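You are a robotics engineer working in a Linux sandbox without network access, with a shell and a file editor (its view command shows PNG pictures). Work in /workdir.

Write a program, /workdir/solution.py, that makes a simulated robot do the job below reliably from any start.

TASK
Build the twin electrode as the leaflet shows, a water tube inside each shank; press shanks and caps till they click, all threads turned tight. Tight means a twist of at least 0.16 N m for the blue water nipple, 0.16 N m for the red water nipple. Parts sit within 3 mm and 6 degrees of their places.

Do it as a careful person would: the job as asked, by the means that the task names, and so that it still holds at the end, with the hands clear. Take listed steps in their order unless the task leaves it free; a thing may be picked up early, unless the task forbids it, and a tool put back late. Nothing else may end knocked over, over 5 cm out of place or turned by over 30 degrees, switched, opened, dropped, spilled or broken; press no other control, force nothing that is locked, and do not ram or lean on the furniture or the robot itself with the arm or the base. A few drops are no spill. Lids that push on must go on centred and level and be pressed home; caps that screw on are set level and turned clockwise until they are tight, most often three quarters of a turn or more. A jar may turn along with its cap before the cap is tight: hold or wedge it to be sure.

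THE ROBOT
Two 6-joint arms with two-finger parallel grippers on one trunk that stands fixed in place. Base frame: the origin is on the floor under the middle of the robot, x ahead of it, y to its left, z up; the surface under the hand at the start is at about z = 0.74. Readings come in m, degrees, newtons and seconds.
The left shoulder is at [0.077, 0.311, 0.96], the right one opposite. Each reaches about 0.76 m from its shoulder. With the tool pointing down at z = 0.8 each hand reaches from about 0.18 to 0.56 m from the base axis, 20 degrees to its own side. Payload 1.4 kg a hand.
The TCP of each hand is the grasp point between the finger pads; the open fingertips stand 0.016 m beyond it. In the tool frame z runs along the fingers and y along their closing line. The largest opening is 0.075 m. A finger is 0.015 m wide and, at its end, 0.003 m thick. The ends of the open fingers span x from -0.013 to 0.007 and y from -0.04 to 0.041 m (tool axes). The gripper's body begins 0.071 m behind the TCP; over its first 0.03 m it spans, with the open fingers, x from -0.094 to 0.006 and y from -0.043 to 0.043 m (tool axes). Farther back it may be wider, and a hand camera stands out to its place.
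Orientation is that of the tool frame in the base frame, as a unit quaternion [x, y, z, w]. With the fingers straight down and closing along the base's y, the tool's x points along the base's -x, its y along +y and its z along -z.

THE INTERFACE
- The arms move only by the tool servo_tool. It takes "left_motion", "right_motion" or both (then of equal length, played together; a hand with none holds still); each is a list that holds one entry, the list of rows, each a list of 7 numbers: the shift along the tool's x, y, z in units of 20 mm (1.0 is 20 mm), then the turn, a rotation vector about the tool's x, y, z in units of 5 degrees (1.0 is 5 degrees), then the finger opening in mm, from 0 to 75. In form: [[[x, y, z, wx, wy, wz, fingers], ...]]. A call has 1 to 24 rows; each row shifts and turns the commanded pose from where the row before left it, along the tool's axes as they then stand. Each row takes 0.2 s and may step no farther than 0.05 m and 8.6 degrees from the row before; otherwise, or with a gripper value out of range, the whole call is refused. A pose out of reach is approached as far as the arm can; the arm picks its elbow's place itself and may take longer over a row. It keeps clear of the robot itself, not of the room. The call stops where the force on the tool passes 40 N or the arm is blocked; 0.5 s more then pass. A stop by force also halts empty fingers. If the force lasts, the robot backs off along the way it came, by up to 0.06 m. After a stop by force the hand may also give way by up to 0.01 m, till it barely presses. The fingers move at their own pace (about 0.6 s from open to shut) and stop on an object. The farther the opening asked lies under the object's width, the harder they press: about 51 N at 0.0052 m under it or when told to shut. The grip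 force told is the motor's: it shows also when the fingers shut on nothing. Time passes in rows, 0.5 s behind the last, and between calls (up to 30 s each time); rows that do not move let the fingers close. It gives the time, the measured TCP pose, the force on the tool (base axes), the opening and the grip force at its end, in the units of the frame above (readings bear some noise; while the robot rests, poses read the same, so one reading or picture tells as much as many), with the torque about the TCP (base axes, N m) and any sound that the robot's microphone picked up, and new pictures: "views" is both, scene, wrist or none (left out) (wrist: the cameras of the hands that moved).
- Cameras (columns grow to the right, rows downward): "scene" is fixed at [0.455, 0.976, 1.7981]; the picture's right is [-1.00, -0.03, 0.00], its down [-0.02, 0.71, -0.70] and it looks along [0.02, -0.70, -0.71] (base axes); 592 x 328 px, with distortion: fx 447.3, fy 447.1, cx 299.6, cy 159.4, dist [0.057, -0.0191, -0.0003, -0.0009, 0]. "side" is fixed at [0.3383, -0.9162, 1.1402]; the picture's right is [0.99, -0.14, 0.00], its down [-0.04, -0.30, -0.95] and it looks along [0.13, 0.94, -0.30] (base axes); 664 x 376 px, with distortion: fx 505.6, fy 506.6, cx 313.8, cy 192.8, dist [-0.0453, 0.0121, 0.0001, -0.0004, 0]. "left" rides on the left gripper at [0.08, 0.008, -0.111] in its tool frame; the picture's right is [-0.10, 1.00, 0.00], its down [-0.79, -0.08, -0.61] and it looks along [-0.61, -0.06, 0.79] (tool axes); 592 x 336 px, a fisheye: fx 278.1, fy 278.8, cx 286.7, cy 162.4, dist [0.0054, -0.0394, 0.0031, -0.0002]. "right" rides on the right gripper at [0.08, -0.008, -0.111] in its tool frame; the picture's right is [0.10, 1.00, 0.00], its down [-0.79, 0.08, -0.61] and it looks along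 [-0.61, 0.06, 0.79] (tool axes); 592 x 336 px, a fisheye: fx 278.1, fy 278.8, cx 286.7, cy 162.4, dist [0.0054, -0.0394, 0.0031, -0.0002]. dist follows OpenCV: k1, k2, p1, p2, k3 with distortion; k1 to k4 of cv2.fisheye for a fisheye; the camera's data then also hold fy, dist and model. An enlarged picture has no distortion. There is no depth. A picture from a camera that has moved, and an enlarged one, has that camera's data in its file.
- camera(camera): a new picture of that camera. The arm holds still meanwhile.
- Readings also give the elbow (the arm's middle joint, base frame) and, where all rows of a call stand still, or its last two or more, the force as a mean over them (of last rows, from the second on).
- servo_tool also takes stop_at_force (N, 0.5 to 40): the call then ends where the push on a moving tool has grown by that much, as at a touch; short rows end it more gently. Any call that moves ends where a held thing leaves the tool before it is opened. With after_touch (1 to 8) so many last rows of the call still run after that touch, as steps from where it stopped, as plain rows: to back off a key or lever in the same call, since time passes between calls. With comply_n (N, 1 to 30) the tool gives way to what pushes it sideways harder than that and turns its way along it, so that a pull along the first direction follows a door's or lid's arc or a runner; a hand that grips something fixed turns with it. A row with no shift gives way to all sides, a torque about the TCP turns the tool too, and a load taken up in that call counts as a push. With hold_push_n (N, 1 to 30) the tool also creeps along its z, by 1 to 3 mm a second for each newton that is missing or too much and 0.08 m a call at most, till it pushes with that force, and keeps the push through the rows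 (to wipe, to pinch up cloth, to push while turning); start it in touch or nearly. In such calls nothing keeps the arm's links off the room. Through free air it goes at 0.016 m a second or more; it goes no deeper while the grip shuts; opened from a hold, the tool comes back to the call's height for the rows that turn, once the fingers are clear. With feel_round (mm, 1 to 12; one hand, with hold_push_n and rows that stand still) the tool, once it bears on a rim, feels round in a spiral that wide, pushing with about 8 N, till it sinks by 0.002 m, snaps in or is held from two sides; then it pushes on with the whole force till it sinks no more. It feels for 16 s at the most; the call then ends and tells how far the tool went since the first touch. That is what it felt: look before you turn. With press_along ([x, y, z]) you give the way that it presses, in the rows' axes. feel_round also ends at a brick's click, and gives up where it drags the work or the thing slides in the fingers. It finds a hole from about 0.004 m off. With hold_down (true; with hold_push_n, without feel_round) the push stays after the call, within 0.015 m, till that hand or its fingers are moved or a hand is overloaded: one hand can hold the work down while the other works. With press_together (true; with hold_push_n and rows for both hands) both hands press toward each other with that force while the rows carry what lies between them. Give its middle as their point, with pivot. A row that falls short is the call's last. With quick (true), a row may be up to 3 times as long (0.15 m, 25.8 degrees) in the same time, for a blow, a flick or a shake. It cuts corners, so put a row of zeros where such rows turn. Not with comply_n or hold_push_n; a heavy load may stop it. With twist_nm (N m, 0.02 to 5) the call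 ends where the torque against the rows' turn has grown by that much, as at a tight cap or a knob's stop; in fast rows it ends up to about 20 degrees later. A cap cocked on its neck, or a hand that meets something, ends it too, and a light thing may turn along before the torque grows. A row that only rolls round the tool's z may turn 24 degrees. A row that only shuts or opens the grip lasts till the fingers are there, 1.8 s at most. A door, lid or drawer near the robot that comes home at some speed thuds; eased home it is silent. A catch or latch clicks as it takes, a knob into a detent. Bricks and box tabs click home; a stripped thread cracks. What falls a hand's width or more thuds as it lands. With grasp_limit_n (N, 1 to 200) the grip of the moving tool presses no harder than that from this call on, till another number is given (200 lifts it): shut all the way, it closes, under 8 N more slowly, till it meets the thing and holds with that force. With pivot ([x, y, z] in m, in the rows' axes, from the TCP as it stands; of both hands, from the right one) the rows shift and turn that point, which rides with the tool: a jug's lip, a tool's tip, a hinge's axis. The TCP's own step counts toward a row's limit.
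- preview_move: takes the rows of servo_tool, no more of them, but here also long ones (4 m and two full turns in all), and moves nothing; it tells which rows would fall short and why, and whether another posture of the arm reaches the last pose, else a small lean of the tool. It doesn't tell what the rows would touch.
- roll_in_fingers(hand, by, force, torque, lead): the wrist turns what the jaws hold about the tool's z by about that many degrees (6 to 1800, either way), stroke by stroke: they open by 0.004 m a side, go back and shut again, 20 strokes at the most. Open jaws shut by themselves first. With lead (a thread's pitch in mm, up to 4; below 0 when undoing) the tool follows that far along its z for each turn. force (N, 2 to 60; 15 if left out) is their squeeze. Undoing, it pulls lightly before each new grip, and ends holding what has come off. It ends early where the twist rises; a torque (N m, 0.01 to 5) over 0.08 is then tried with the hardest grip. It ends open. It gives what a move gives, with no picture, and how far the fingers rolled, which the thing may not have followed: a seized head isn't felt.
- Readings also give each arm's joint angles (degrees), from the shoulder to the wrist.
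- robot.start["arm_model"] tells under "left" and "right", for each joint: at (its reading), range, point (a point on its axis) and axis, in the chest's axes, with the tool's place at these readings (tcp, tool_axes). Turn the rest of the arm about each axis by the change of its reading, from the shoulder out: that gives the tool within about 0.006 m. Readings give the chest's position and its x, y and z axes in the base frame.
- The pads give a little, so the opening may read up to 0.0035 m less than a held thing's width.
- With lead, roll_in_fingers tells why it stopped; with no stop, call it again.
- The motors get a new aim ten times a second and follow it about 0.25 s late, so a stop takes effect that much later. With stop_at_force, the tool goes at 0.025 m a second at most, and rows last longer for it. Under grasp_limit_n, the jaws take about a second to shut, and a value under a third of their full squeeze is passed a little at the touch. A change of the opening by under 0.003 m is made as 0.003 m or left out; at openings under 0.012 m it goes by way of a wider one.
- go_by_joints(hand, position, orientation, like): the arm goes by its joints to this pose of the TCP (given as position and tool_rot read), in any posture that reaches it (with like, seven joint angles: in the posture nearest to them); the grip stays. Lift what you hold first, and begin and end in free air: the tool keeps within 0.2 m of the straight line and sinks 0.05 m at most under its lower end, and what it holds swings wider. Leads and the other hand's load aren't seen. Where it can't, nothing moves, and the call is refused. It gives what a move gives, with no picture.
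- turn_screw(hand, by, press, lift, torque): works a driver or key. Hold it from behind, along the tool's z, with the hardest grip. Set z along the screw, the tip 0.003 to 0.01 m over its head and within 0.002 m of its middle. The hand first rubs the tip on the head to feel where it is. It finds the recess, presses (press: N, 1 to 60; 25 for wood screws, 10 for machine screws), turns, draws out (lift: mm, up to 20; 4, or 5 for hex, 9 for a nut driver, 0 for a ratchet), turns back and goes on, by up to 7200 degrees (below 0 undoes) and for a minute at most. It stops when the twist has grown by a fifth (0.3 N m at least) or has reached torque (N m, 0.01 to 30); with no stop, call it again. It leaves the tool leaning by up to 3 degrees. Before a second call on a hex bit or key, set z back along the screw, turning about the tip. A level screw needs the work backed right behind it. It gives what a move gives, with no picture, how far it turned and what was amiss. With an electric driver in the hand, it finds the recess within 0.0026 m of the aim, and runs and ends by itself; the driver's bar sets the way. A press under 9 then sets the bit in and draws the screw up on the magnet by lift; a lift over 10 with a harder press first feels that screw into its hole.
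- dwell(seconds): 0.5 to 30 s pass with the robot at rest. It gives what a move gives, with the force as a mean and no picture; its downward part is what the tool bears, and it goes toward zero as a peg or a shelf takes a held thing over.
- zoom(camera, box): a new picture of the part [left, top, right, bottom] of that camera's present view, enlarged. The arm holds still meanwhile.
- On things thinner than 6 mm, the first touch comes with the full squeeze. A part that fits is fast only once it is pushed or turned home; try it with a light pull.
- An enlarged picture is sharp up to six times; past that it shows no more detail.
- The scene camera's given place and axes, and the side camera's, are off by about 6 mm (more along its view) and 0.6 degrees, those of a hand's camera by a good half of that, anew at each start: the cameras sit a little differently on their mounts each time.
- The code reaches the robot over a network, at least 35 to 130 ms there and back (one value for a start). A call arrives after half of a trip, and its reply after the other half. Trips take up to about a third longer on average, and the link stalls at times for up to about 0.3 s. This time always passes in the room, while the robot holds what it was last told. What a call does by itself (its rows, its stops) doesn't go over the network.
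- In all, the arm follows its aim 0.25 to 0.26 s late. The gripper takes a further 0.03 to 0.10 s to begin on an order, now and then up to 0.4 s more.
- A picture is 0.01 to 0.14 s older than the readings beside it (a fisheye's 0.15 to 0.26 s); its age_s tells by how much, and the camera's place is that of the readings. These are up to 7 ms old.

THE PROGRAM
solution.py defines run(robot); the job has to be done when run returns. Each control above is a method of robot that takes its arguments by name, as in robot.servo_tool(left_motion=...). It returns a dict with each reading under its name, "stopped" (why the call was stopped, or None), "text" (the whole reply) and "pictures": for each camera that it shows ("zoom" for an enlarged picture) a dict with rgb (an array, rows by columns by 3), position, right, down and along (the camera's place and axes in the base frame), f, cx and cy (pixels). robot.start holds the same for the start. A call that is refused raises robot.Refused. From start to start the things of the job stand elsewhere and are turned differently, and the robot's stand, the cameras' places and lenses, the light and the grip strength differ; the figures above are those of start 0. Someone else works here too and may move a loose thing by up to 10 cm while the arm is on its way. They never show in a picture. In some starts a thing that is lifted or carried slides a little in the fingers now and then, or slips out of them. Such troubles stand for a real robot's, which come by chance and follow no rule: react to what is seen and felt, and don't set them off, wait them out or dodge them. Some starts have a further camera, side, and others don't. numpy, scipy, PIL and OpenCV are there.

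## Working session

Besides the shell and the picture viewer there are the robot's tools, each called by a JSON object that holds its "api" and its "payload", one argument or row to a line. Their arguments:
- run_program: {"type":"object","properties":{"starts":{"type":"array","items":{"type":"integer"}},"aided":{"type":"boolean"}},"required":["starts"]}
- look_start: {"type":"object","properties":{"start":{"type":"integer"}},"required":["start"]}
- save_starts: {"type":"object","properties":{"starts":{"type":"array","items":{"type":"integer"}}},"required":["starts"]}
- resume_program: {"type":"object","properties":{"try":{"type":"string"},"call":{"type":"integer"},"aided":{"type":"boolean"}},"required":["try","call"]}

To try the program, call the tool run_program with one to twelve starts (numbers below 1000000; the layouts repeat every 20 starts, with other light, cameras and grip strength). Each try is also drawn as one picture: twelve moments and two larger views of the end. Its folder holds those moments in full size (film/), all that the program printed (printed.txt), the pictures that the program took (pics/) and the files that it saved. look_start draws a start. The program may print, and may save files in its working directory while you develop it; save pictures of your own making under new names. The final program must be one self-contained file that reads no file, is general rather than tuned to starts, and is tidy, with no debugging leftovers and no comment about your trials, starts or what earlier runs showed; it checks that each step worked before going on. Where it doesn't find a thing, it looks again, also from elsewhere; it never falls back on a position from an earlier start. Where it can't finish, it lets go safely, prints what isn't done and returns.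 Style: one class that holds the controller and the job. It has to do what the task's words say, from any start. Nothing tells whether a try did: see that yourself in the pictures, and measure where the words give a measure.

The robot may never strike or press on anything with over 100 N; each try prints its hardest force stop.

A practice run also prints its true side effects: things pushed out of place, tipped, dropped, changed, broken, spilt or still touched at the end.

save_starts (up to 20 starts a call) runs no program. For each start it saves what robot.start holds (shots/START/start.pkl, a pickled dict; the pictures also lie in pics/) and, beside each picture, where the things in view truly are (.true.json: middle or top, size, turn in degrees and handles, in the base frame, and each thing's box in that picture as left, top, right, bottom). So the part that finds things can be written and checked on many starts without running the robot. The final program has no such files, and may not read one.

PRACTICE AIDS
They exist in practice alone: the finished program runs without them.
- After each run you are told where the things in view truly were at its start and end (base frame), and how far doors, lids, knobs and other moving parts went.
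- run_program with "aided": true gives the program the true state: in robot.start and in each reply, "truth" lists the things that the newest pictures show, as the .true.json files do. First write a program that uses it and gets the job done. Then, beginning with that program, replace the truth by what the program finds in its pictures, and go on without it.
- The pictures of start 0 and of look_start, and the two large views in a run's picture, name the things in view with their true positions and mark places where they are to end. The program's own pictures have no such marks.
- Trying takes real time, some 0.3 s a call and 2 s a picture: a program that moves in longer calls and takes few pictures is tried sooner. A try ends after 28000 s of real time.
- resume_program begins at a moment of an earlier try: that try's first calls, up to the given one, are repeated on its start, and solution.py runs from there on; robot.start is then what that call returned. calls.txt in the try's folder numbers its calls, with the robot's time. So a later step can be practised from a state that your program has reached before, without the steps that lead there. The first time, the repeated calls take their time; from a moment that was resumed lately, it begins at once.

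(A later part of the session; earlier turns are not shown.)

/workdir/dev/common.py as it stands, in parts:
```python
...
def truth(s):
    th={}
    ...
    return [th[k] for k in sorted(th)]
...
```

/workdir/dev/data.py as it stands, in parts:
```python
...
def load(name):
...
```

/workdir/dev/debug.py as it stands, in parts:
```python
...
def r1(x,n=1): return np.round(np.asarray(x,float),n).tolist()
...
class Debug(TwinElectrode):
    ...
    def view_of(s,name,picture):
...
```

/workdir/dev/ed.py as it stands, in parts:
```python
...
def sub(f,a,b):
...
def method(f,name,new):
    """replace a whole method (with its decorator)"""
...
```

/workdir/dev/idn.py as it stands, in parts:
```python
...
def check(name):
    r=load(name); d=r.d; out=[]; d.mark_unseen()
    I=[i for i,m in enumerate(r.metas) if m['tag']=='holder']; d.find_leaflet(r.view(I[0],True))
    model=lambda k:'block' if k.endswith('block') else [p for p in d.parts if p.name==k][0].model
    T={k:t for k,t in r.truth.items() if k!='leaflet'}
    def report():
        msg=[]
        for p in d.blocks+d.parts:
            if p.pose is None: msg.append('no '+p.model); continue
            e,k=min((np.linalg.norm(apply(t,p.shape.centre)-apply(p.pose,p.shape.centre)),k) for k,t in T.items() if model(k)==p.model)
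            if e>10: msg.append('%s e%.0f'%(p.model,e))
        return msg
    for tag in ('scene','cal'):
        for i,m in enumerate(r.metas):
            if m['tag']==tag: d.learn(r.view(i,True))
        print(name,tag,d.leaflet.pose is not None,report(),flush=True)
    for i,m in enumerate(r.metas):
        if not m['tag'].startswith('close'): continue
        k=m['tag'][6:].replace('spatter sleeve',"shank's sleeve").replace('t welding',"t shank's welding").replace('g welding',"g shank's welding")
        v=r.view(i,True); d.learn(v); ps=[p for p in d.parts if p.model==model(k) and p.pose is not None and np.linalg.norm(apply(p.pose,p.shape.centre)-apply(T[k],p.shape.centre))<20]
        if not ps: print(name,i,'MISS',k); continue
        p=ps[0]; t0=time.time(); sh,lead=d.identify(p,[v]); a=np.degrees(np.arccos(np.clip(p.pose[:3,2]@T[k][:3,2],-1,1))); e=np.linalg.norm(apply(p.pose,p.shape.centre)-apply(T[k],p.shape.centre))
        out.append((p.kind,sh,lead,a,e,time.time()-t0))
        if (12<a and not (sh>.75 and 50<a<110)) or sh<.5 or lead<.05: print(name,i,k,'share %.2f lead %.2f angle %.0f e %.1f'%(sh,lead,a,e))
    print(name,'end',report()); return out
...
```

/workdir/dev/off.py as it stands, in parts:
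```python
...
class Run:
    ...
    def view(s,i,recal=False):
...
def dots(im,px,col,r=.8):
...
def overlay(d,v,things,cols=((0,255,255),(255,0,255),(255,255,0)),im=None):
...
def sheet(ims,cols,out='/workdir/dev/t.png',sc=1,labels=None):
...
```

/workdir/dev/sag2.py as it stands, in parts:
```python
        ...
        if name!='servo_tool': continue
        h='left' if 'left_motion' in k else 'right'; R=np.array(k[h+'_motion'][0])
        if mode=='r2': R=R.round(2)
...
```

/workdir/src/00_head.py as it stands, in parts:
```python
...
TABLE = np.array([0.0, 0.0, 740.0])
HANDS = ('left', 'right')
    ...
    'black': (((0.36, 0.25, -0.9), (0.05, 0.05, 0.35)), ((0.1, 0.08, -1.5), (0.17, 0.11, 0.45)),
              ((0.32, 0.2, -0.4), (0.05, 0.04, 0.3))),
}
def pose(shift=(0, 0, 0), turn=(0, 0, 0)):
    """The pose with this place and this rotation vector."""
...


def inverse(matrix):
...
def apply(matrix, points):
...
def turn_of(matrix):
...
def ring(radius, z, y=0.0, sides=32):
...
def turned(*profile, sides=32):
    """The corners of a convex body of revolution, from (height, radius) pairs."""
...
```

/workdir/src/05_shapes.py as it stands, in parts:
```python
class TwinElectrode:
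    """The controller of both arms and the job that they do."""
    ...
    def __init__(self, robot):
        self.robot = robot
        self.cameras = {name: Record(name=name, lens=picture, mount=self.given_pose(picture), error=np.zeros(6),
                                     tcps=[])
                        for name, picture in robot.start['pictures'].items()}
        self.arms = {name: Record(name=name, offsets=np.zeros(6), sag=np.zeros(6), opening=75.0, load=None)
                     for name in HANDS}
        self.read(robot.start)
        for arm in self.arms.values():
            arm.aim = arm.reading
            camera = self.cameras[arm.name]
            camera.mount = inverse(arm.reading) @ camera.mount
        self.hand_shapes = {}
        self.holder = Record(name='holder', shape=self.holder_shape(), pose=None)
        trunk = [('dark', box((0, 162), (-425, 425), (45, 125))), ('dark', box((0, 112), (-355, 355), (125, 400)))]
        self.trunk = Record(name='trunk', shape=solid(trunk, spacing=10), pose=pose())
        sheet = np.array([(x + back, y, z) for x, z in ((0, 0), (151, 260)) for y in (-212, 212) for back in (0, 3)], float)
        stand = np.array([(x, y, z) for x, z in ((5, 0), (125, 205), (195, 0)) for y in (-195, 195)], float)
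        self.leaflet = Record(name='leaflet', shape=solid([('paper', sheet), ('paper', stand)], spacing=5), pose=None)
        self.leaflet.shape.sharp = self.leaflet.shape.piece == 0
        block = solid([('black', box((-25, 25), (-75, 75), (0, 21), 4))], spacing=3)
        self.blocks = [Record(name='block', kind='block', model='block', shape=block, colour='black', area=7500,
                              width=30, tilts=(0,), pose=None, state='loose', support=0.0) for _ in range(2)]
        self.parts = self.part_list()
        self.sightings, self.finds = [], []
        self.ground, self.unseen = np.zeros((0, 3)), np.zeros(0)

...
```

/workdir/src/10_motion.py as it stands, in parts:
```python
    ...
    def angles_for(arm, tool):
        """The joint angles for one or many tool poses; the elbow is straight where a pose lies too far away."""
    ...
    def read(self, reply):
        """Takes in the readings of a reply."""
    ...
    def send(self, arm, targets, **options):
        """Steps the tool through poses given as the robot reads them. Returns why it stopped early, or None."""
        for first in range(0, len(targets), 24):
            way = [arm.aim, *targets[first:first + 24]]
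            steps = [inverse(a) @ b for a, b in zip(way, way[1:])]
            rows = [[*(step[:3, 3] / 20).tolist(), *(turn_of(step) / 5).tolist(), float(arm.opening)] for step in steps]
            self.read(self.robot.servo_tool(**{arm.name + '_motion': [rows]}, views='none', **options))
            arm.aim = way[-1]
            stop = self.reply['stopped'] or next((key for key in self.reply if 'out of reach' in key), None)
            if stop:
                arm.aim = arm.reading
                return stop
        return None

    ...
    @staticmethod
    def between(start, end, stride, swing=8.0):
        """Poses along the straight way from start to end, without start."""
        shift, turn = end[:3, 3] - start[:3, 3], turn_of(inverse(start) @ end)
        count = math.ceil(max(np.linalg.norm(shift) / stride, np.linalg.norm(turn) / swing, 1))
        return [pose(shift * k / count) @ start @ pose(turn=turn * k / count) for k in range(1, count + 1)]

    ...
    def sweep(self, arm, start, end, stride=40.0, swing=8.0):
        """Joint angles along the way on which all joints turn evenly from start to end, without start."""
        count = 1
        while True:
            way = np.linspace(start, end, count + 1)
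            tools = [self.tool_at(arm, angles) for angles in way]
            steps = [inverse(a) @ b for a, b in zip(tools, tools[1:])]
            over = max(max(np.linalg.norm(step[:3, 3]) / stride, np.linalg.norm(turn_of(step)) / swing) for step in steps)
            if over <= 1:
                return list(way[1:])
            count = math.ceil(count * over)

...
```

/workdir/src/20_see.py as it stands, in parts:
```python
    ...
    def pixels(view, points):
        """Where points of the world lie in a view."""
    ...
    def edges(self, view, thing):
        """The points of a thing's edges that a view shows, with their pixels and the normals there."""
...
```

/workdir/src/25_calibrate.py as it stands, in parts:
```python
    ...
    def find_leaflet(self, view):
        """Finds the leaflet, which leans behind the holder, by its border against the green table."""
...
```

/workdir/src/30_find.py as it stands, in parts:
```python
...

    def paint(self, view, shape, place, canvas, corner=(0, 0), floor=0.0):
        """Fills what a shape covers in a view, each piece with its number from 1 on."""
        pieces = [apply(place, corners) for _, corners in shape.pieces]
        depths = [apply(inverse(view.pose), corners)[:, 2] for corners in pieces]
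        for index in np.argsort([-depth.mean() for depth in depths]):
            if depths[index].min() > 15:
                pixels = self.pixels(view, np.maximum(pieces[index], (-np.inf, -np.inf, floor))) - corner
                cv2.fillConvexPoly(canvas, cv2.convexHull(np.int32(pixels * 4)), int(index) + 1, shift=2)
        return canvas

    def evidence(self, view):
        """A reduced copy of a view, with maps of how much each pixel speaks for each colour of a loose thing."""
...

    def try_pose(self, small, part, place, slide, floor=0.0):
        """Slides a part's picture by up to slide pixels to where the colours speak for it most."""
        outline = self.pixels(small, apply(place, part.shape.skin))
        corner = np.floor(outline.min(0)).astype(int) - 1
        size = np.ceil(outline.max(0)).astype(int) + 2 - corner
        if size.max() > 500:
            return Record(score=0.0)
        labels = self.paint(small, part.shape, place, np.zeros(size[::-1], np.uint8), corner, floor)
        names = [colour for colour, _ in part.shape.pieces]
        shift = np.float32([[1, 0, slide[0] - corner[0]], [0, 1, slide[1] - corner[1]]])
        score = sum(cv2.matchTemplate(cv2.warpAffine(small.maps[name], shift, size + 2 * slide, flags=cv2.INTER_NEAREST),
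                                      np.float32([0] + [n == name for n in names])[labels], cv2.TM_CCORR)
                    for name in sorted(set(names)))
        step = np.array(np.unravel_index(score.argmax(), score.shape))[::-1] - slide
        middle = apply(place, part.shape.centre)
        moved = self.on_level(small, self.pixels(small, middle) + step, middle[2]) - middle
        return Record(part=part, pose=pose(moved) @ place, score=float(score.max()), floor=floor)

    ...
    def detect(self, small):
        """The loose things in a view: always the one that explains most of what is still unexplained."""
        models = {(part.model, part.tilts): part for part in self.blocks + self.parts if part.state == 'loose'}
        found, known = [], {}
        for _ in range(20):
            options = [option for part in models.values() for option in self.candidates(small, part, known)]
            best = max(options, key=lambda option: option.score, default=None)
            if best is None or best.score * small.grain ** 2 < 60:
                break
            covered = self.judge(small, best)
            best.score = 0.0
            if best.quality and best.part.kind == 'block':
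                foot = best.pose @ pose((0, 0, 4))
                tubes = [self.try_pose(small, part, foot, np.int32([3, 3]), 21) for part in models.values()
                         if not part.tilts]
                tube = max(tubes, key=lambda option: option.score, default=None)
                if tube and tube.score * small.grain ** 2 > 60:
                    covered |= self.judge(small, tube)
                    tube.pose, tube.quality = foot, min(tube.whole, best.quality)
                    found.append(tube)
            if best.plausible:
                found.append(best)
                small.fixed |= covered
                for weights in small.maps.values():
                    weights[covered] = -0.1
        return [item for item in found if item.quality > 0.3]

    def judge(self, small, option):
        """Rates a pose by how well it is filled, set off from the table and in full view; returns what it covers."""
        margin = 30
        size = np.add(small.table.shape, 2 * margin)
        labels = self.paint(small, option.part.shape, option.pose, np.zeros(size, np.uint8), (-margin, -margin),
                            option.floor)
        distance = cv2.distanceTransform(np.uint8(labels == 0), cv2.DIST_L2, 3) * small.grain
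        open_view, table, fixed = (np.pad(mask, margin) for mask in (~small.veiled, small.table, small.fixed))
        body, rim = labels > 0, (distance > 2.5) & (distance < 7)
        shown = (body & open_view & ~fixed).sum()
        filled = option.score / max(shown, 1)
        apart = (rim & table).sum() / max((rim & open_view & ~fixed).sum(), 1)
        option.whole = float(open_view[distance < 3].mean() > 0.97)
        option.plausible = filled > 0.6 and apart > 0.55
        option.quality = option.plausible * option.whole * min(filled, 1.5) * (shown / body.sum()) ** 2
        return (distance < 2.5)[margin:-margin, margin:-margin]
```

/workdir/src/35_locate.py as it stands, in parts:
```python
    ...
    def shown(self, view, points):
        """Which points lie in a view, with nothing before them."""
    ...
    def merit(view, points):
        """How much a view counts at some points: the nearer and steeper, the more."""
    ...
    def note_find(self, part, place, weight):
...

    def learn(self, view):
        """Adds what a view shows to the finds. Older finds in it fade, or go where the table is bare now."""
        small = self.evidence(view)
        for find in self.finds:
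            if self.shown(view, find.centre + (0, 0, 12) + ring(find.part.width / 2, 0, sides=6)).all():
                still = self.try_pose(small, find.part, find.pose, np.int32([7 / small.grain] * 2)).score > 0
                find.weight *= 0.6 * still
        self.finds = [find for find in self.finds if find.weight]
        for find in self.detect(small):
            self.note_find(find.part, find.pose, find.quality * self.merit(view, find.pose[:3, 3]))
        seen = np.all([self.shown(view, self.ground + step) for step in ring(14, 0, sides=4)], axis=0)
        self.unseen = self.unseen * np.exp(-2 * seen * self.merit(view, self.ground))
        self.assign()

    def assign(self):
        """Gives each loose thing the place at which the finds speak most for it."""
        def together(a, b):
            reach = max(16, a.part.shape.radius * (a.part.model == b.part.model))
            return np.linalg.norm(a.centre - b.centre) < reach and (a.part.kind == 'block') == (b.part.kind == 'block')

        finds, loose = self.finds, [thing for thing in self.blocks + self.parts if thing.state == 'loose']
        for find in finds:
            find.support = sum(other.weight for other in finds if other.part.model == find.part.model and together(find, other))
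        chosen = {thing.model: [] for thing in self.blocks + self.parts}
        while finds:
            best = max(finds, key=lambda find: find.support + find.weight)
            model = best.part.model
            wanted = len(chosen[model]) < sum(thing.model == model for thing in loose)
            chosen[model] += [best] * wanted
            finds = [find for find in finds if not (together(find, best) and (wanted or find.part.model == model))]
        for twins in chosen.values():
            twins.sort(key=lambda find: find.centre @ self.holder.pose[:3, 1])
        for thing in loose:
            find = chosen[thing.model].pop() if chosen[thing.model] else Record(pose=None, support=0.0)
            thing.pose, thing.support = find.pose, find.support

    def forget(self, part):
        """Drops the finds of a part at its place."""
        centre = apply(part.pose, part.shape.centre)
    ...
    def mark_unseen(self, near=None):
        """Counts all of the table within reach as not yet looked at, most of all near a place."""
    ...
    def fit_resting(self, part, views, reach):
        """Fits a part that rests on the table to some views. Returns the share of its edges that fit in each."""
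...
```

```bash
cd /workdir/dev; cat > t7.py <<'E'
from data import *
ims=[];L=[]
for a in sys.argv[1:]:
    st,i=a.split('/'); name=[n for n in RUNS if n.endswith('start'+st)][0]; r=load(name); d=r.d; d.leaflet.pose=r.truth['leaflet']@pose(turn=(0,0,90))@pose((-92,0,0))
    v=r.view(int(i),True); im=overlay(d,v,[v.hands[HANDS.index(v.camera)],d.holder,d.leaflet])
    for k,t in r.truth.items(): dots(im,d.pixels(v,t[None,:3,3]),(0,255,255),3)
    ims.append(cv2.resize(im,None,fx=.62,fy=.62,interpolation=cv2.INTER_AREA)); L.append(a+' '+r.metas[int(i)]['tag'][6:]+' '+os.path.basename(r.files[int(i)]))
sheet(ims,4,labels=L)
E
OMP_NUM_THREADS=1 python3 t7.py 26/30 26/31 26/32 33/27 34/25 34/26 34/27 34/28; grep -n "" /workdir/runs/008_start34/calls.txt | sed -n 56,68p | cut -c1-200
```

```text
56:56 64.0 s servo_tool
57:57 64.0 s zoom
58:58 66.2 s servo_tool
59:59 67.2 s servo_tool
60:60 67.2 s zoom
61:61 69.2 s servo_tool
62:62 70.2 s servo_tool
63:63 70.3 s zoom
64:64 72.1 s servo_tool
65:65 73.1 s servo_tool
66:66 73.1 s zoom
67:67 74.3 s servo_tool
68:68 75.3 s servo_tool
```

View /workdir/dev/t.png

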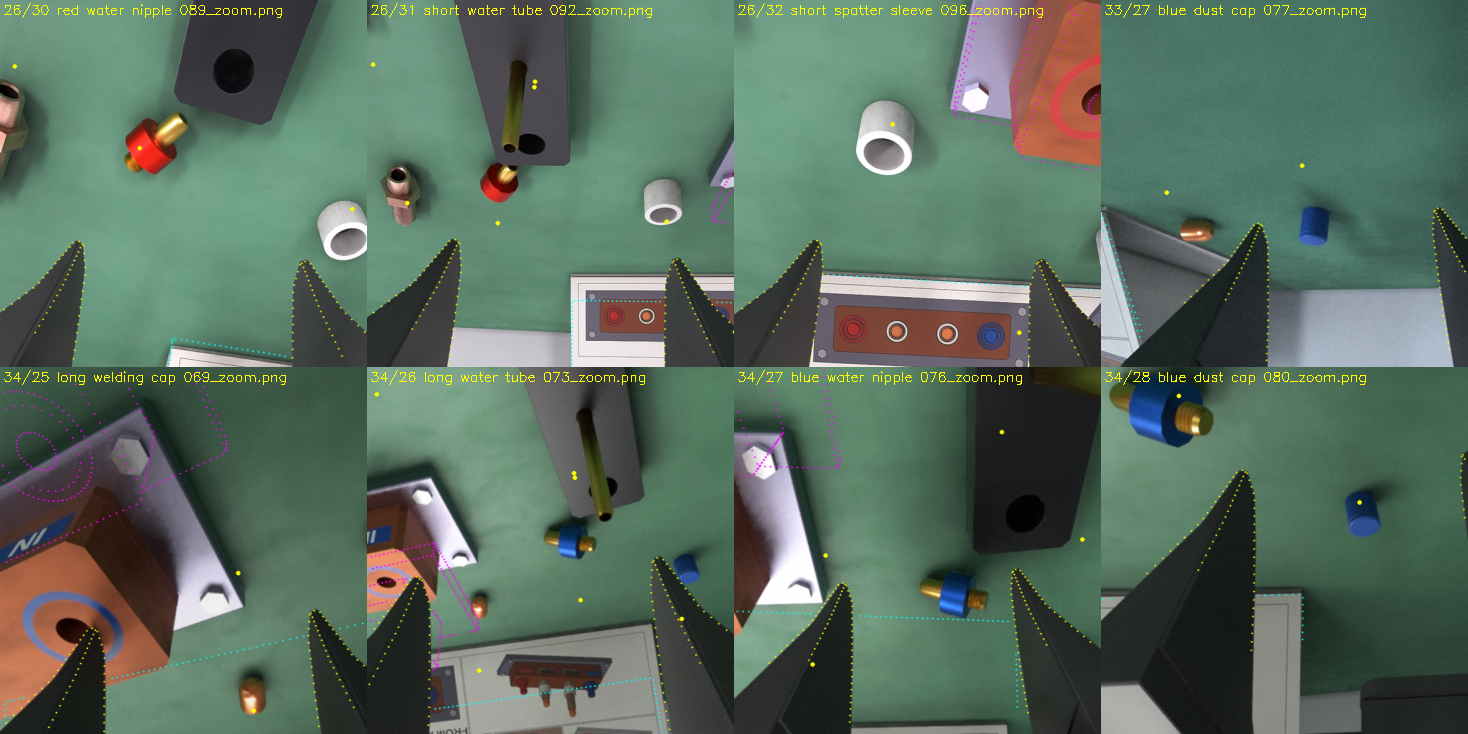

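```bash
cd /workdir; cat > solution.py <<'E'
import pickle, numpy as np, cv2
def run(robot):
    C={c[0]:c for c in pickle.load(open('/workdir/runs/008_start34/log.pkl','rb'))['calls']}
    ims=[]
    def do(n):
        r=getattr(robot,C[n][1])(**C[n][2]); 
        if C[n][1]=='zoom': ims.append(cv2.resize(r['pictures']['zoom']['rgb'][:,:,::-1],(280,280))); print('age',r['pictures']['zoom'].get('age_s'))
        else: print(n,r['time'],r['left_joint angles'])
    still=lambda:print(robot.dwell(seconds=0.5)['left_joint angles'])
    do(61); do(62); do(63); do(63); still(); do(63); still(); do(63); robot.dwell(seconds=3); do(63)
    do(64); do(66); still(); do(66); still(); do(66); still(); do(66); still(); do(66)
    cv2.imwrite('seq.png',np.vstack([np.hstack(ims[:5]),np.hstack(ims[5:])]))
E
```

```text
(no output)
```

{"api": "resume_program", "payload": {
  "try": "008_start34",
  "call": 60
}}

```text
start 34: the program ran to its end; ended at 83 s after 20 calls; force stops 1, the hardest at 40 N; side effects: none; picture: runs/022_start34/film.png
truly, at the start (base frame, m): long water tube middle [0.457, 0.24, 0.791], turned -85.0 degrees; spatter sleeve middle [0.384, 0.152, 0.752], turned -121.0 degrees; short water tube middle [0.508, -0.284, 0.779], turned -100.0 degrees; spatter sleeve middle [0.355, -0.157, 0.752], turned -127.0 degrees; long shank middle [0.395, -0.037, 0.752], turned -142.0 degrees; welding cap middle [0.633, 0.118, 0.748], turned 162.0 degrees; blue water nipple middle [0.564, 0.215, 0.753], turned -39.0 degrees; blue dust cap middle [0.633, 0.308, 0.75], turned 48.0 degrees; short shank middle [0.762, -0.233, 0.752], turned 168.0 degrees; welding cap middle [0.381, -0.283, 0.748], turned -18.0 degrees; red water nipple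 middle [0.608, -0.395, 0.753], turned -178.0 degrees; red dust cap middle [0.414, -0.11, 0.75], turned -135.0 degrees; long shank block middle [0.457, 0.24, 0.75], turned -85.0 degrees; short shank block middle [0.508, -0.284, 0.75], turned -100.0 degrees
truly, at the end (base frame, m): long water tube middle [0.457, 0.24, 0.791], turned -85.0 degrees; spatter sleeve middle [0.384, 0.152, 0.752], turned -121.0 degrees; short water tube middle [0.508, -0.284, 0.779], turned -100.0 degrees; spatter sleeve middle [0.355, -0.157, 0.752], turned -127.0 degrees; long shank middle [0.395, -0.037, 0.752], turned -142.0 degrees; welding cap middle [0.633, 0.118, 0.748], turned 162.0 degrees; blue water nipple middle [0.564, 0.215, 0.753], turned -39.0 degrees; blue dust cap middle [0.633, 0.308, 0.75], turned 48.0 degrees; short shank middle [0.762, -0.233, 0.752], turned 168.0 degrees; welding cap middle [0.381, -0.283, 0.748], turned -18.0 degrees; red water nipple middle [0.608, -0.395, 0.753], turned -178.0 degrees; red dust cap middle [0.414, -0.11, 0.75], turned -135.0 degrees; long shank block middle [0.457, 0.24, 0.75], turned -85.0 degrees; leaflet middle [0.81, 0.061, 0.873], turned -94.0 degrees; short shank block middle [0.508, -0.284, 0.75], turned -100.0 degrees
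61 69.3 [15.6, 12.8, 0.0, 111.7, 39.1, 94.7, 7.7]
62 70.3 [15.4, 11.9, 0.0, 111.4, 38.5, 94.7, 7.7]
age 0.207
age 0.2
[15.4, 11.9, 0.0, 111.9, 38.3, 94.7, 7.7]
age 0.189
[15.4, 11.9, 0.0, 111.9, 38.3, 94.7, 7.7]
age 0.202
age 0.207
64 78.2 [12.0, 72.2, 0.0, 19.5, 78.7, 94.1, 19.6]
age 0.219
[12.0, 71.7, 0.0, 20.3, 72.4, 94.1, 19.5]
age 0.208
[12.0, 72.3, 0.0, 23.9, 72.2, 94.1, 19.5]
age 0.22
[12.1, 73.9, 0.0, 26.5, 70.9, 94.1, 19.5]
age 0.213
[12.1, 74.9, 0.0, 25.1, 72.7, 94.1, 19.5]
age 0.202
```

View /workdir/runs/022_start34/seq.png

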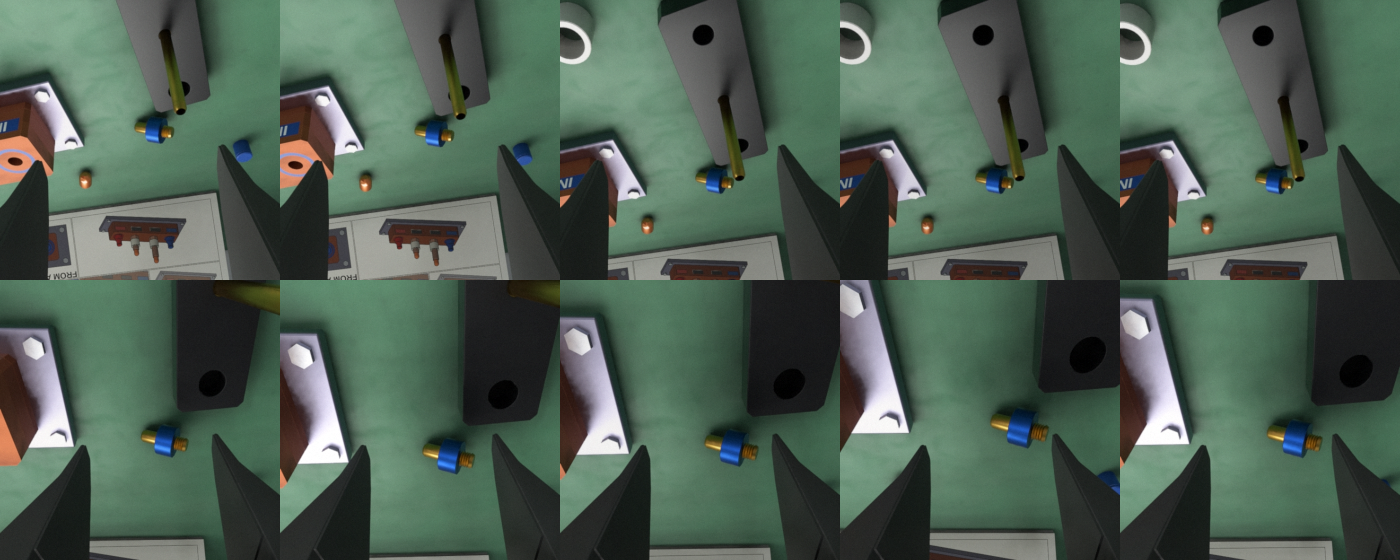

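```bash
cd /workdir/dev; cat > t7.py <<'E'
from data import *
import json
r=load('008_start34'); d=r.d; ims=[];L=[]; d.leaflet.pose=r.truth['leaflet']@pose(turn=(0,0,90))@pose((-92,0,0))
for f in sorted(glob.glob('/workdir/runs/022_start34/pics/*_zoom.png'))[-10:]:
    j=json.load(open(f.replace('.png','.json'))); j['rgb']=cv2.imread(f)[:,:,::-1].copy(); v=TwinElectrode.view_of(d,'left',j)
    im=overlay(d,v,[v.hands[0],d.holder,d.leaflet])
    for k,t in r.truth.items(): dots(im,d.pixels(v,t[None,:3,3]),(0,255,255),4)
    ims.append(cv2.resize(im,(280,280),interpolation=cv2.INTER_AREA)); L.append(str(r1(v.angles[1:4],0)))
sheet(ims,5,labels=L)
for c in r.log['calls']:
    if 57<c[0]<66 and c[1]!='zoom': print(c[0],np.round(c[2]['left_motion'][0][0],2),len(c[2]['left_motion'][0]),c[3]['stopped'],c[3]['left_ft_force'],c[3]['left_elbow'],[(k,v) for k,v in c[3].items() if 'reach' in k])
print([(c[0],c[3]['stopped']) for c in r.log['calls'] if c[3].get('stopped')])
E
OMP_NUM_THREADS=1 python3 t7.py
```

```text
58 [-1.7  0.3  0.2  0.1 -0.4  0.  75. ] 7 None [-3.5, -0.2, 10.2] [0.3201, 0.2149, 1.0322] [('left hand out of reach, approached as far as the arm can', "row 7 (row 7: the arm can't take that pose from this posture; short by 0.025 m and 2.0 degrees)")]
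59 [ 0.  0.  0.  0.  0.  0. 75.] 2 None [-12.3, 3.8, 12.4] [0.3179, 0.216, 1.04] []
61 [ 0.6  0.4 -1.2 -0.2 -0.1 -0.3 75. ] 7 None [5.1, -1.2, -0.3] [0.1331, 0.2799, 1.218] []
62 [ 0.  0.  0.  0.  0.  0. 75.] 2 None [4.6, -1.0, -0.3] [0.1348, 0.2791, 1.2179] []
64 [-1.8 -0.1  0.5 -0.1  0.7 -0.5 75. ] 6 None [-4.9, 0.9, -1.1] [0.327, 0.244, 1.0371] [('left hand out of reach, approached as far as the arm can', 'row 6 (row 6: joint 4 at its end (1 is at the shoulder); short by 0.01 m and 2.0 degrees)')]
65 [ 0.  0.  0.  0.  0.  0. 75.] 2 None [-5.1, 0.0, -1.5] [0.327, 0.244, 1.0371] []
[]
```

View /workdir/dev/t.png

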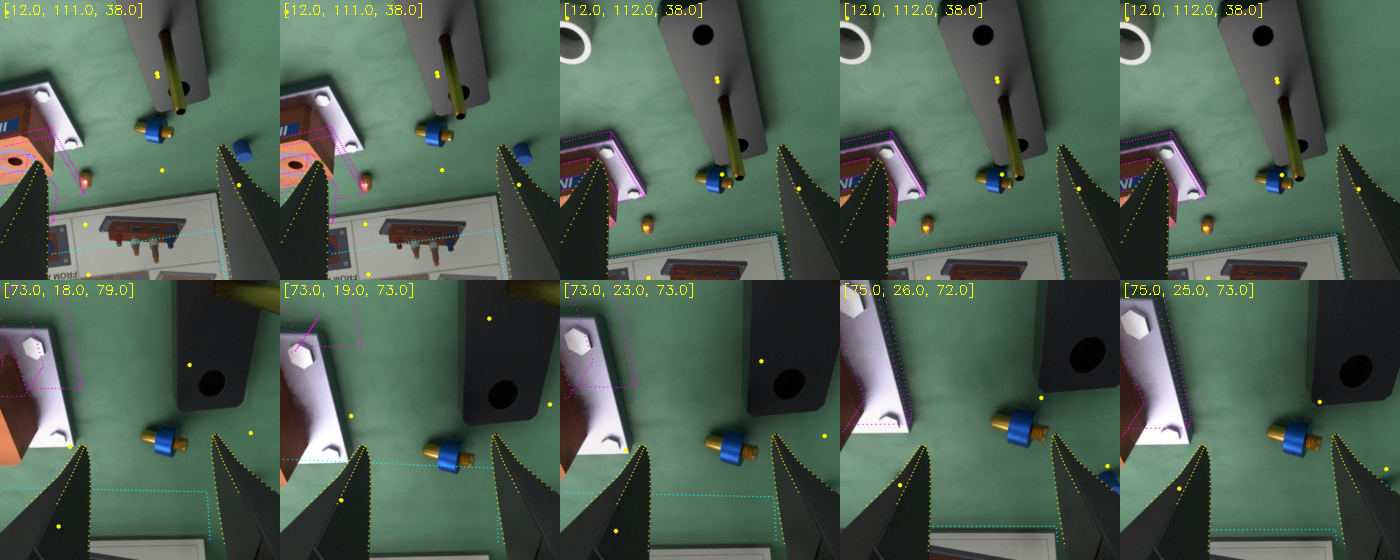

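```bash
cd /workdir/dev; cat > t7.py <<'E'
from data import *
O=pickle.load(open('verr.pkl','rb')); R={}; rows=[]
for st,i,h,e,n,a,da in O:
    name=[n for n in RUNS if n.endswith('start'+st)][0]; r=R.setdefault(name,None) or load(name); R[name]=r; d=r.d
    C={c[0]:c for c in r.log['calls']}; n=r.metas[i]['n']; c=C[n-2]
    if c[1]!='servo_tool' or h+'_motion' not in c[2]: continue
    rep=C[n-1][3]; T=pose(np.multiply(rep[h+'_position'],1000)-TABLE); T[:3,:3]=Rotation.from_quat(rep[h+'_tool_rot']).as_matrix(); Ts=[T]
    for row in c[2][h+'_motion'][0][::-1]: Ts.append(Ts[-1]@inverse(pose(np.array(row[:3])*20,np.array(row[3:6])*5)))
    A=np.array([d.angles_for(d.arms[h],t) for t in Ts[::-1]]); dA=np.abs(np.diff(A,axis=0))
    rows.append((dA[:,2].max(),dA[:,2].mean(),dA[:,1].max(),dA[:,0].max(),abs(e[0]),abs(e[1]),len(dA),A[:,2].min()))
rows=np.array(sorted(rows)); print(len(rows)); print(rows[-32:]); 
for lo,hi in((0,4),(4,6),(6,8),(8,10),(10,12)): m=(rows[:,0]>=lo)&(rows[:,0]<hi); print(lo,hi,m.sum(),np.percentile(rows[m,4],[50,90,100]).round(2).tolist())
E
OMP_NUM_THREADS=1 python3 t7.py
```

```text
134
[[  9.4   9.4   7.6   1.3   0.4   0.    7.   66.2]
 [  9.4   9.4   7.4   0.1   0.1   0.2   8.   62.5]
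 [  9.5   9.4   7.3   1.5   0.2   0.9   9.   50.6]
 [  9.5   9.5   5.8   2.4   0.    0.6   5.   53.1]
 [  9.5   8.4   6.5   1.8   0.1   0.3   6.   49.6]
 [  9.6   9.6   7.2   1.9   0.1   0.6   5.   75. ]
 [  9.6   9.6   7.3   2.    0.1   0.3   5.   68.7]
 [  9.7   9.7   5.9   0.5   0.    0.1   3.   65.3]
 [  9.7   9.7   7.6   0.    0.    0.1   2.  102.5]
 [  9.8   9.6   4.5   0.4   0.2   0.1   3.   40.6]
 [  9.9   9.9   6.7   1.    0.2   0.4   4.   72.8]
 [ 10.1  10.1   7.    1.2   0.2   0.2   9.   41.7]
 [ 10.2  10.2   7.6   1.2   0.1   0.    2.   95.2]
 [ 10.3  10.3   7.9   1.1   0.3   0.4   4.   78.6]
 [ 10.3  10.2   6.6   1.8   0.1   1.1   7.   45.6]
 [ 10.6  10.5   7.6   2.8   0.6   0.3   4.   73.6]
 [ 10.7  10.6   6.8   0.6   0.2   0.3   7.   44.5]
 [ 11.3  10.9   8.    0.6   0.1   0.1   9.   33.4]
 [ 11.7  11.7   7.7   0.2   0.2   0.3   3.   75.4]
 [ 11.7  11.6   9.2   2.7   0.4   0.6   5.   80.9]
 [ 11.8  11.7   7.9   1.6   0.2   0.8   6.   40.2]
 [ 12.2  12.1   6.9   0.5   0.1   0.7   4.   39.1]
 [ 12.3  12.3   6.9   2.3   0.4   0.4   3.   44.6]
 [ 12.6  12.6  10.5   2.    0.1   0.4   4.   81.7]
 [ 12.8  12.7   8.9   2.3   0.2   0.6   4.   51.8]
 [ 14.3  14.1   8.5   2.3   0.2   0.3   6.   26.6]
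 [ 15.4   7.3   8.6   1.9   5.    0.    7.   13.8]
 [ 15.9   8.3   9.4   0.2   8.1   2.2   6.   18.6]
 [ 16.1  14.6  10.    1.1   3.6   0.7   6.   33.3]
 [ 16.4  11.6   9.3   1.3   1.9   0.3   8.   19.1]
 [ 22.3  15.1  10.8   2.8   0.3   0.2   3.   13.8]
 [ 25.3  14.   15.1   0.8  14.4   9.1   7.   13.8]]
0 4 42 [0.28, 0.56, 0.95]
4 6 22 [0.29, 0.65, 1.28]
6 8 18 [0.16, 0.53, 1.21]
8 10 31 [0.14, 0.45, 2.13]
10 12 10 [0.18, 0.38, 0.58]
```

```bash
cd /workdir/dev; cat > e.py <<'E'
from ed import *
f='src/10_motion.py'
sub(f,'''        """Steps the tool through poses given as the robot reads them. Returns why it stopped early, or None."""
''','''        """Steps the tool through poses given as the robot reads them. Returns why it stopped early, or None.

        Fast joints would leave the true hand behind its readings, so steps that turn a joint far are divided.
        """
        way = [arm.aim, *targets]
        counts = np.abs(np.diff(self.angles_for(arm, np.array(way)), axis=0))[:, :3].max(axis=1) / 7
        targets = [step for a, b, count in zip(way, way[1:], counts) for step in self.between(a, b, 48, 8.4, count)]
''')
sub(f,"def between(start, end, stride, swing=8.0):","def between(start, end, stride, swing=8.0, least=1):")
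sub(f,"np.linalg.norm(turn) / swing, 1))","np.linalg.norm(turn) / swing, least, 1))")
sub(f,"""            over = max(max(np.linalg.norm(step[:3, 3]) / stride, np.linalg.norm(turn_of(step)) / swing) for step in steps)
""","""            over = max(np.abs(way[1] - way[0])[:3].max() / 6.9, *(np.linalg.norm(step[:3, 3]) / stride for step in steps),
                       *(np.linalg.norm(turn_of(step)) / swing for step in steps))
""")
sub('src/00_head.py',"((0.32, 0.2, -0.4), (0.05, 0.04, 0.3))),","((0.32, 0.2, -0.3), (0.05, 0.04, 0.4))),")
f='src/30_find.py'
s=open('/workdir/'+f).read(); a=s.index("            if best.quality and best.part.kind == 'block':"); b=s.index("            if best.plausible:"); open('/workdir/'+f,'w').write(s[:a]+s[b:])
sub(f,"def paint(self, view, shape, place, canvas, corner=(0, 0), floor=0.0):","def paint(self, view, shape, place, canvas, corner=(0, 0)):")
sub(f,"self.pixels(view, np.maximum(pieces[index], (-np.inf, -np.inf, floor))) - corner","self.pixels(view, pieces[index]) - corner")
sub(f,"def try_pose(self, small, part, place, slide, floor=0.0):","def try_pose(self, small, part, place, slide):")
sub(f,"np.uint8), corner, floor)","np.uint8), corner)")
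sub(f,", score=float(score.max()), floor=floor)",", score=float(score.max()))")
sub(f,"""(-margin, -margin),
                            option.floor)""","(-margin, -margin))")
sub(f,"""        option.whole = float(open_view[distance < 3].mean() > 0.97)
        option.plausible = filled > 0.6 and apart > 0.55
        option.quality = option.plausible * option.whole *""","""        whole = open_view[distance < 3].mean() > (0.8 if option.part.kind == 'block' else 0.97)
        option.plausible = filled > 0.6 and apart > 0.55
        option.quality = option.plausible * whole *""")
sub(f,"self.blocks + self.parts if part.state == 'loose'}","self.blocks + self.parts\n                  if part.state == 'loose' and part.tilts}")
sub('src/05_shapes.py',"width=30, tilts=(0,), pose=None","width=30, length=60, spin=5, tilts=(0,), pose=None")
f='src/35_locate.py'
method(f,'learn','''
    def learn(self, view):
        """Adds what a view shows to the finds. Older finds in it fade, or go where the table is bare now."""
        small = self.evidence(view)
        for find in self.finds:
            spot = np.minimum(find.centre, (np.inf, np.inf, 12)) + turned((0, 3), (0, 7), (0, find.part.width / 2), sides=8)
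            if self.shown(view, spot + (0, 0, 10)).all():
                bare = cv2.remap(np.float32(small.table), np.float32([self.pixels(small, spot)]), None, cv2.INTER_NEAREST)
                find.weight *= 0.6 * (bare.mean() < 0.8)
        self.finds = [find for find in self.finds if find.weight]
        for find in self.detect(small):
            weight = find.quality * self.merit(view, find.pose[:3, 3])
            if find.part.kind == 'block':
                self.learn_block(view, find, weight)
            else:
                self.note_find(find.part, find.pose, weight)
        seen = np.all([self.shown(view, self.ground + step) for step in ring(14, 0, sides=4)], axis=0)
        self.unseen = self.unseen * np.exp(-2 * seen * self.merit(view, self.ground))
        self.assign()

    def learn_block(self, view, find, weight):
        """Fits a block by its edges and tells which water tube stands in its middle."""
        for thing in self.blocks + self.parts:
            if thing.state == 'loose' and thing.pose is not None and thing.kind in ('block', 'tube'):
                thing.pose = None
        block, options = find.part, []
        block.pose = find.pose
        share = self.fit_resting(block, [view], 15)[0]
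        self.note_find(block, block.pose, weight * share)
        for tube in [part for part in self.parts if not part.tilts]:
            tube.pose = block.pose @ pose((0, 0, 4))
            fits = self.fit_resting(tube, [view], 2)[0]
            options.append(((fits - 0.35) * (tube.length - 17), tube, tube.pose))
            tube.pose = None
        score, tube, place = max(options, key=lambda option: option[0], default=(0, None, None))
        if score > 0 and self.shown(view, apply(place, [(0, 0, 25), (0, 0, 65), (0, 0, 92)])).all():
            self.note_find(tube, place, weight * share)
''')
E
python3 e.py; export OMP_NUM_THREADS=1 OPENBLAS_NUM_THREADS=1
python3 - <<'E'
s=open('/workdir/dev/idn.py').read()
s=s.replace("if not m['tag'].startswith('close'): continue","if not m['tag'].startswith('close') or (name[9:],i) in [('33',27),('33',28),('34',25),('34',26),('34',27),('26',30),('26',31)]: continue")
s=s.replace("for tag in ('scene','cal'):","for tag in ('scene','cal'):\n        if tag=='cal': print(name,'supp',[round(float(p.support),1) for p in d.blocks+d.parts])")
open('/workdir/dev/idn.py','w').write(s)
E
time python3 idn.py 0 12 | sort -s -k1,1 | cut -c10- | grep -v '\[\]$'
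```

```text
0 supp [0.9, 1.0, 0.8, 0.3, 1.1, 0.4, 0.1, 0.2, 0.4, 0.2, 0.5, 0.4, 0.5, 0.7]
2 scene True ['no blue dust cap', 'long water tube e498', 'short water tube e504', 'no sleeve']
2 supp [1.1, 1.1, 0.8, 0.4, 0.0, 1.3, 0.3, 0.3, 0.8, 0.9, 1.0, 0.0, 0.7, 1.2]
2 cal True ['no blue dust cap', 'no sleeve']
2 31 long shank's sleeve share 0.47 lead 0.47 angle 0 e 7.7
21 supp [0.4, 1.1, 1.1, 1.1, 0.8, 1.4, 0.2, 0.9, 0.9, 0.6, 0.6, 1.4, 0.6, 1.2]
21 end ['block e16', 'short water tube e13']
24 scene True ['long water tube e521', 'no short water tube', 'long shank e435']
24 supp [1.3, 1.2, 0.4, 0.9, 0.8, 1.4, 1.0, 0.0, 0.3, 1.2, 0.7, 0.7, 0.3, 0.9]
24 27 long shank share 0.71 lead 0.47 angle 58 e 2.4
25 supp [1.8, 0.9, 1.2, 1.3, 1.1, 0.8, 1.2, 0.7, 1.2, 0.7, 1.0, 0.8, 1.6, 1.0]
26 scene True ['no block', 'red water nipple e11', 'no red dust cap', 'no short water tube', 'short shank e14', 'no cap']
26 supp [2.5, 0.0, 1.3, 0.6, 1.3, 0.0, 1.4, 0.0, 0.6, 0.5, 0.9, 0.7, 0.8, 0.0]
26 cal True ['no red dust cap', 'no short water tube', 'no cap']
29 scene True ['no blue water nipple', 'no long shank', 'short shank e10', 'no sleeve']
29 supp [1.7, 1.4, 0.0, 0.3, 1.4, 0.8, 1.0, 0.6, 0.0, 0.3, 0.7, 0.0, 1.0, 0.9]
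29 cal True ['short shank e10']
29 end ['block e14', 'long water tube e10']
30 scene True ['no block', 'no red dust cap', 'no short water tube', 'no long shank', 'no short shank', 'sleeve e370', 'no cap']
30 supp [1.8, 0.0, 0.5, 0.5, 0.9, 0.0, 0.9, 0.0, 0.0, 0.0, 1.2, 0.1, 0.5, 0.0]
30 cal True ['sleeve e370']
30 23 long shank share 0.54 lead 0.17 angle 74 e 4.1
30 31 MISS short water tube
30 end ['block e25', 'short water tube e21']
33 scene True ['no block', 'no blue water nipple', 'no long water tube', 'long shank e444']
33 supp [0.7, 0.0, 0.0, 0.8, 0.5, 0.8, 0.0, 0.6, 0.1, 0.6, 0.6, 0.5, 0.5, 0.7]
33 cal True ['no blue water nipple', 'long water tube e523', 'long shank e444']
33 end ['long shank e444']
34 scene True ['block e16', 'block e14', 'blue water nipple e13', 'red water nipple e22', 'blue dust cap e19', 'long water tube e16', 'short water tube e14', 'short shank e20', 'sleeve e12', 'cap e12']
34 supp [0.8, 1.5, 0.5, 1.3, 0.6, 0.8, 0.2, 1.0, 0.4, 0.4, 0.7, 0.5, 0.7, 1.2]
34 cal True ['block e16', 'block e14', 'no red water nipple', 'long water tube e16', 'short water tube e14', 'sleeve e487']
34 end ['block e16', 'block e14', 'long water tube e16', 'short water tube e14']
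35 scene True ['long water tube e505', 'no short water tube']
35 supp [0.8, 1.1, 0.9, 1.0, 0.4, 0.8, 0.7, 0.0, 0.8, 0.6, 0.7, 0.6, 0.9, 0.3]
35 cal True ['long water tube e505', 'no short water tube']
35 25 long shank share 0.75 lead 0.21 angle 91 e 1.8
35 33 MISS short water tube
35 end ['block e27', 'no short water tube']
38 scene True ['long water tube e470', 'no short water tube']
38 supp [0.9, 2.2, 0.5, 0.8, 0.5, 1.2, 0.7, 0.0, 0.3, 1.2, 0.5, 0.8, 0.6, 0.9]
38 cal True ['long water tube e470', 'no short water tube']
38 end ['block e28']
8, 0.87, 0.97], [0.14, 0.28, 0.34], [0.26, 1.79, 4.42], [1.55, 2.87, 5.79], [0.94, 0.98, 1.05]]
[[0.82, 0.89, 0.95], [0.82, 0.89, 0.95], [0.15, 0.21, 0.3], [0.38, 1.51, 4.55], [0.06, 0.07, 0.07]]
0.88, 0.92, 0.97], [0.15, 0.23, 0.29], [0.21, 0.43, 90.56], [1.65, 3.14, 4.63], [3.0, 3.26, 3.36]]
.64, 0.79, 0.83], [0.23, 0.45, 0.54], [0.29, 0.78, 47.49], [1.06, 3.33, 6.21], [0.14, 0.15, 0.15]]
0.75, 0.94, 0.98], [0.75, 0.94, 0.98], [0.08, 0.27, 0.37], [1.38, 1.93, 2.75], [0.07, 0.07, 0.07]]
74, 0.87, 0.91], [0.74, 0.87, 0.91], [0.17, 0.33, 0.65], [2.25, 3.52, 5.57], [0.07, 0.07, 0.07]]
real	2m53.678s
user	5m29.064s
sys	0m2.273s
```

```bash
cd /workdir/dev; cat > show2.py <<'E'
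from data import *
ims=[];L=[]
for a in sys.argv[1:]:
    st,i=a.split('/'); name=[n for n in RUNS if n.endswith('start'+st)][0]; r=load(name); d=r.d; I=[i for i,m in enumerate(r.metas) if m['tag']=='holder']; d.find_leaflet(r.view(I[0],True)); d.mark_unseen()
    v=r.view(int(i),True); im=v.rgb[:,:,::-1].copy()
    for f in d.detect(d.evidence(v)):
        if f.part.kind=='block': dots(im,d.edges(v,Record(shape=f.part.shape,pose=f.pose))[1],(255,255,0))
    d.learn(v)
    for p in d.blocks+d.parts:
        if p.pose is not None: dots(im,d.edges(v,p)[1],(255,0,255))
    ims.append(cv2.resize(im,None,fx=.62,fy=.62,interpolation=cv2.INTER_AREA)); L.append(a+' '+' '.join('%s%.1f'%(f.part.model[:7],f.weight) for f in d.finds))
sheet(ims,4,labels=L)
E
python3 - <<'E'
import sys; sys.path.insert(0,'/workdir/dev')
from data import *
for n in RUNS:
    r=Run(n); print(n[9:],[i for i,m in enumerate(r.metas) if 'tube' in m['tag']],end='; ')
E
OMP_NUM_THREADS=1 python3 show2.py 21/33 30/31 35/33 35/26 38/26 38/32 29/33 29/24
```

```text
0 [24, 30]; 2 [21, 29]; 21 [24, 33]; 24 [29, 32]; 25 [24, 28]; 26 [24, 31]; 29 [28, 33]; 30 [25, 31]; 33 [25, 30]; 34 [26, 30]; 35 [26, 33]; 38 [26, 32]; 
```

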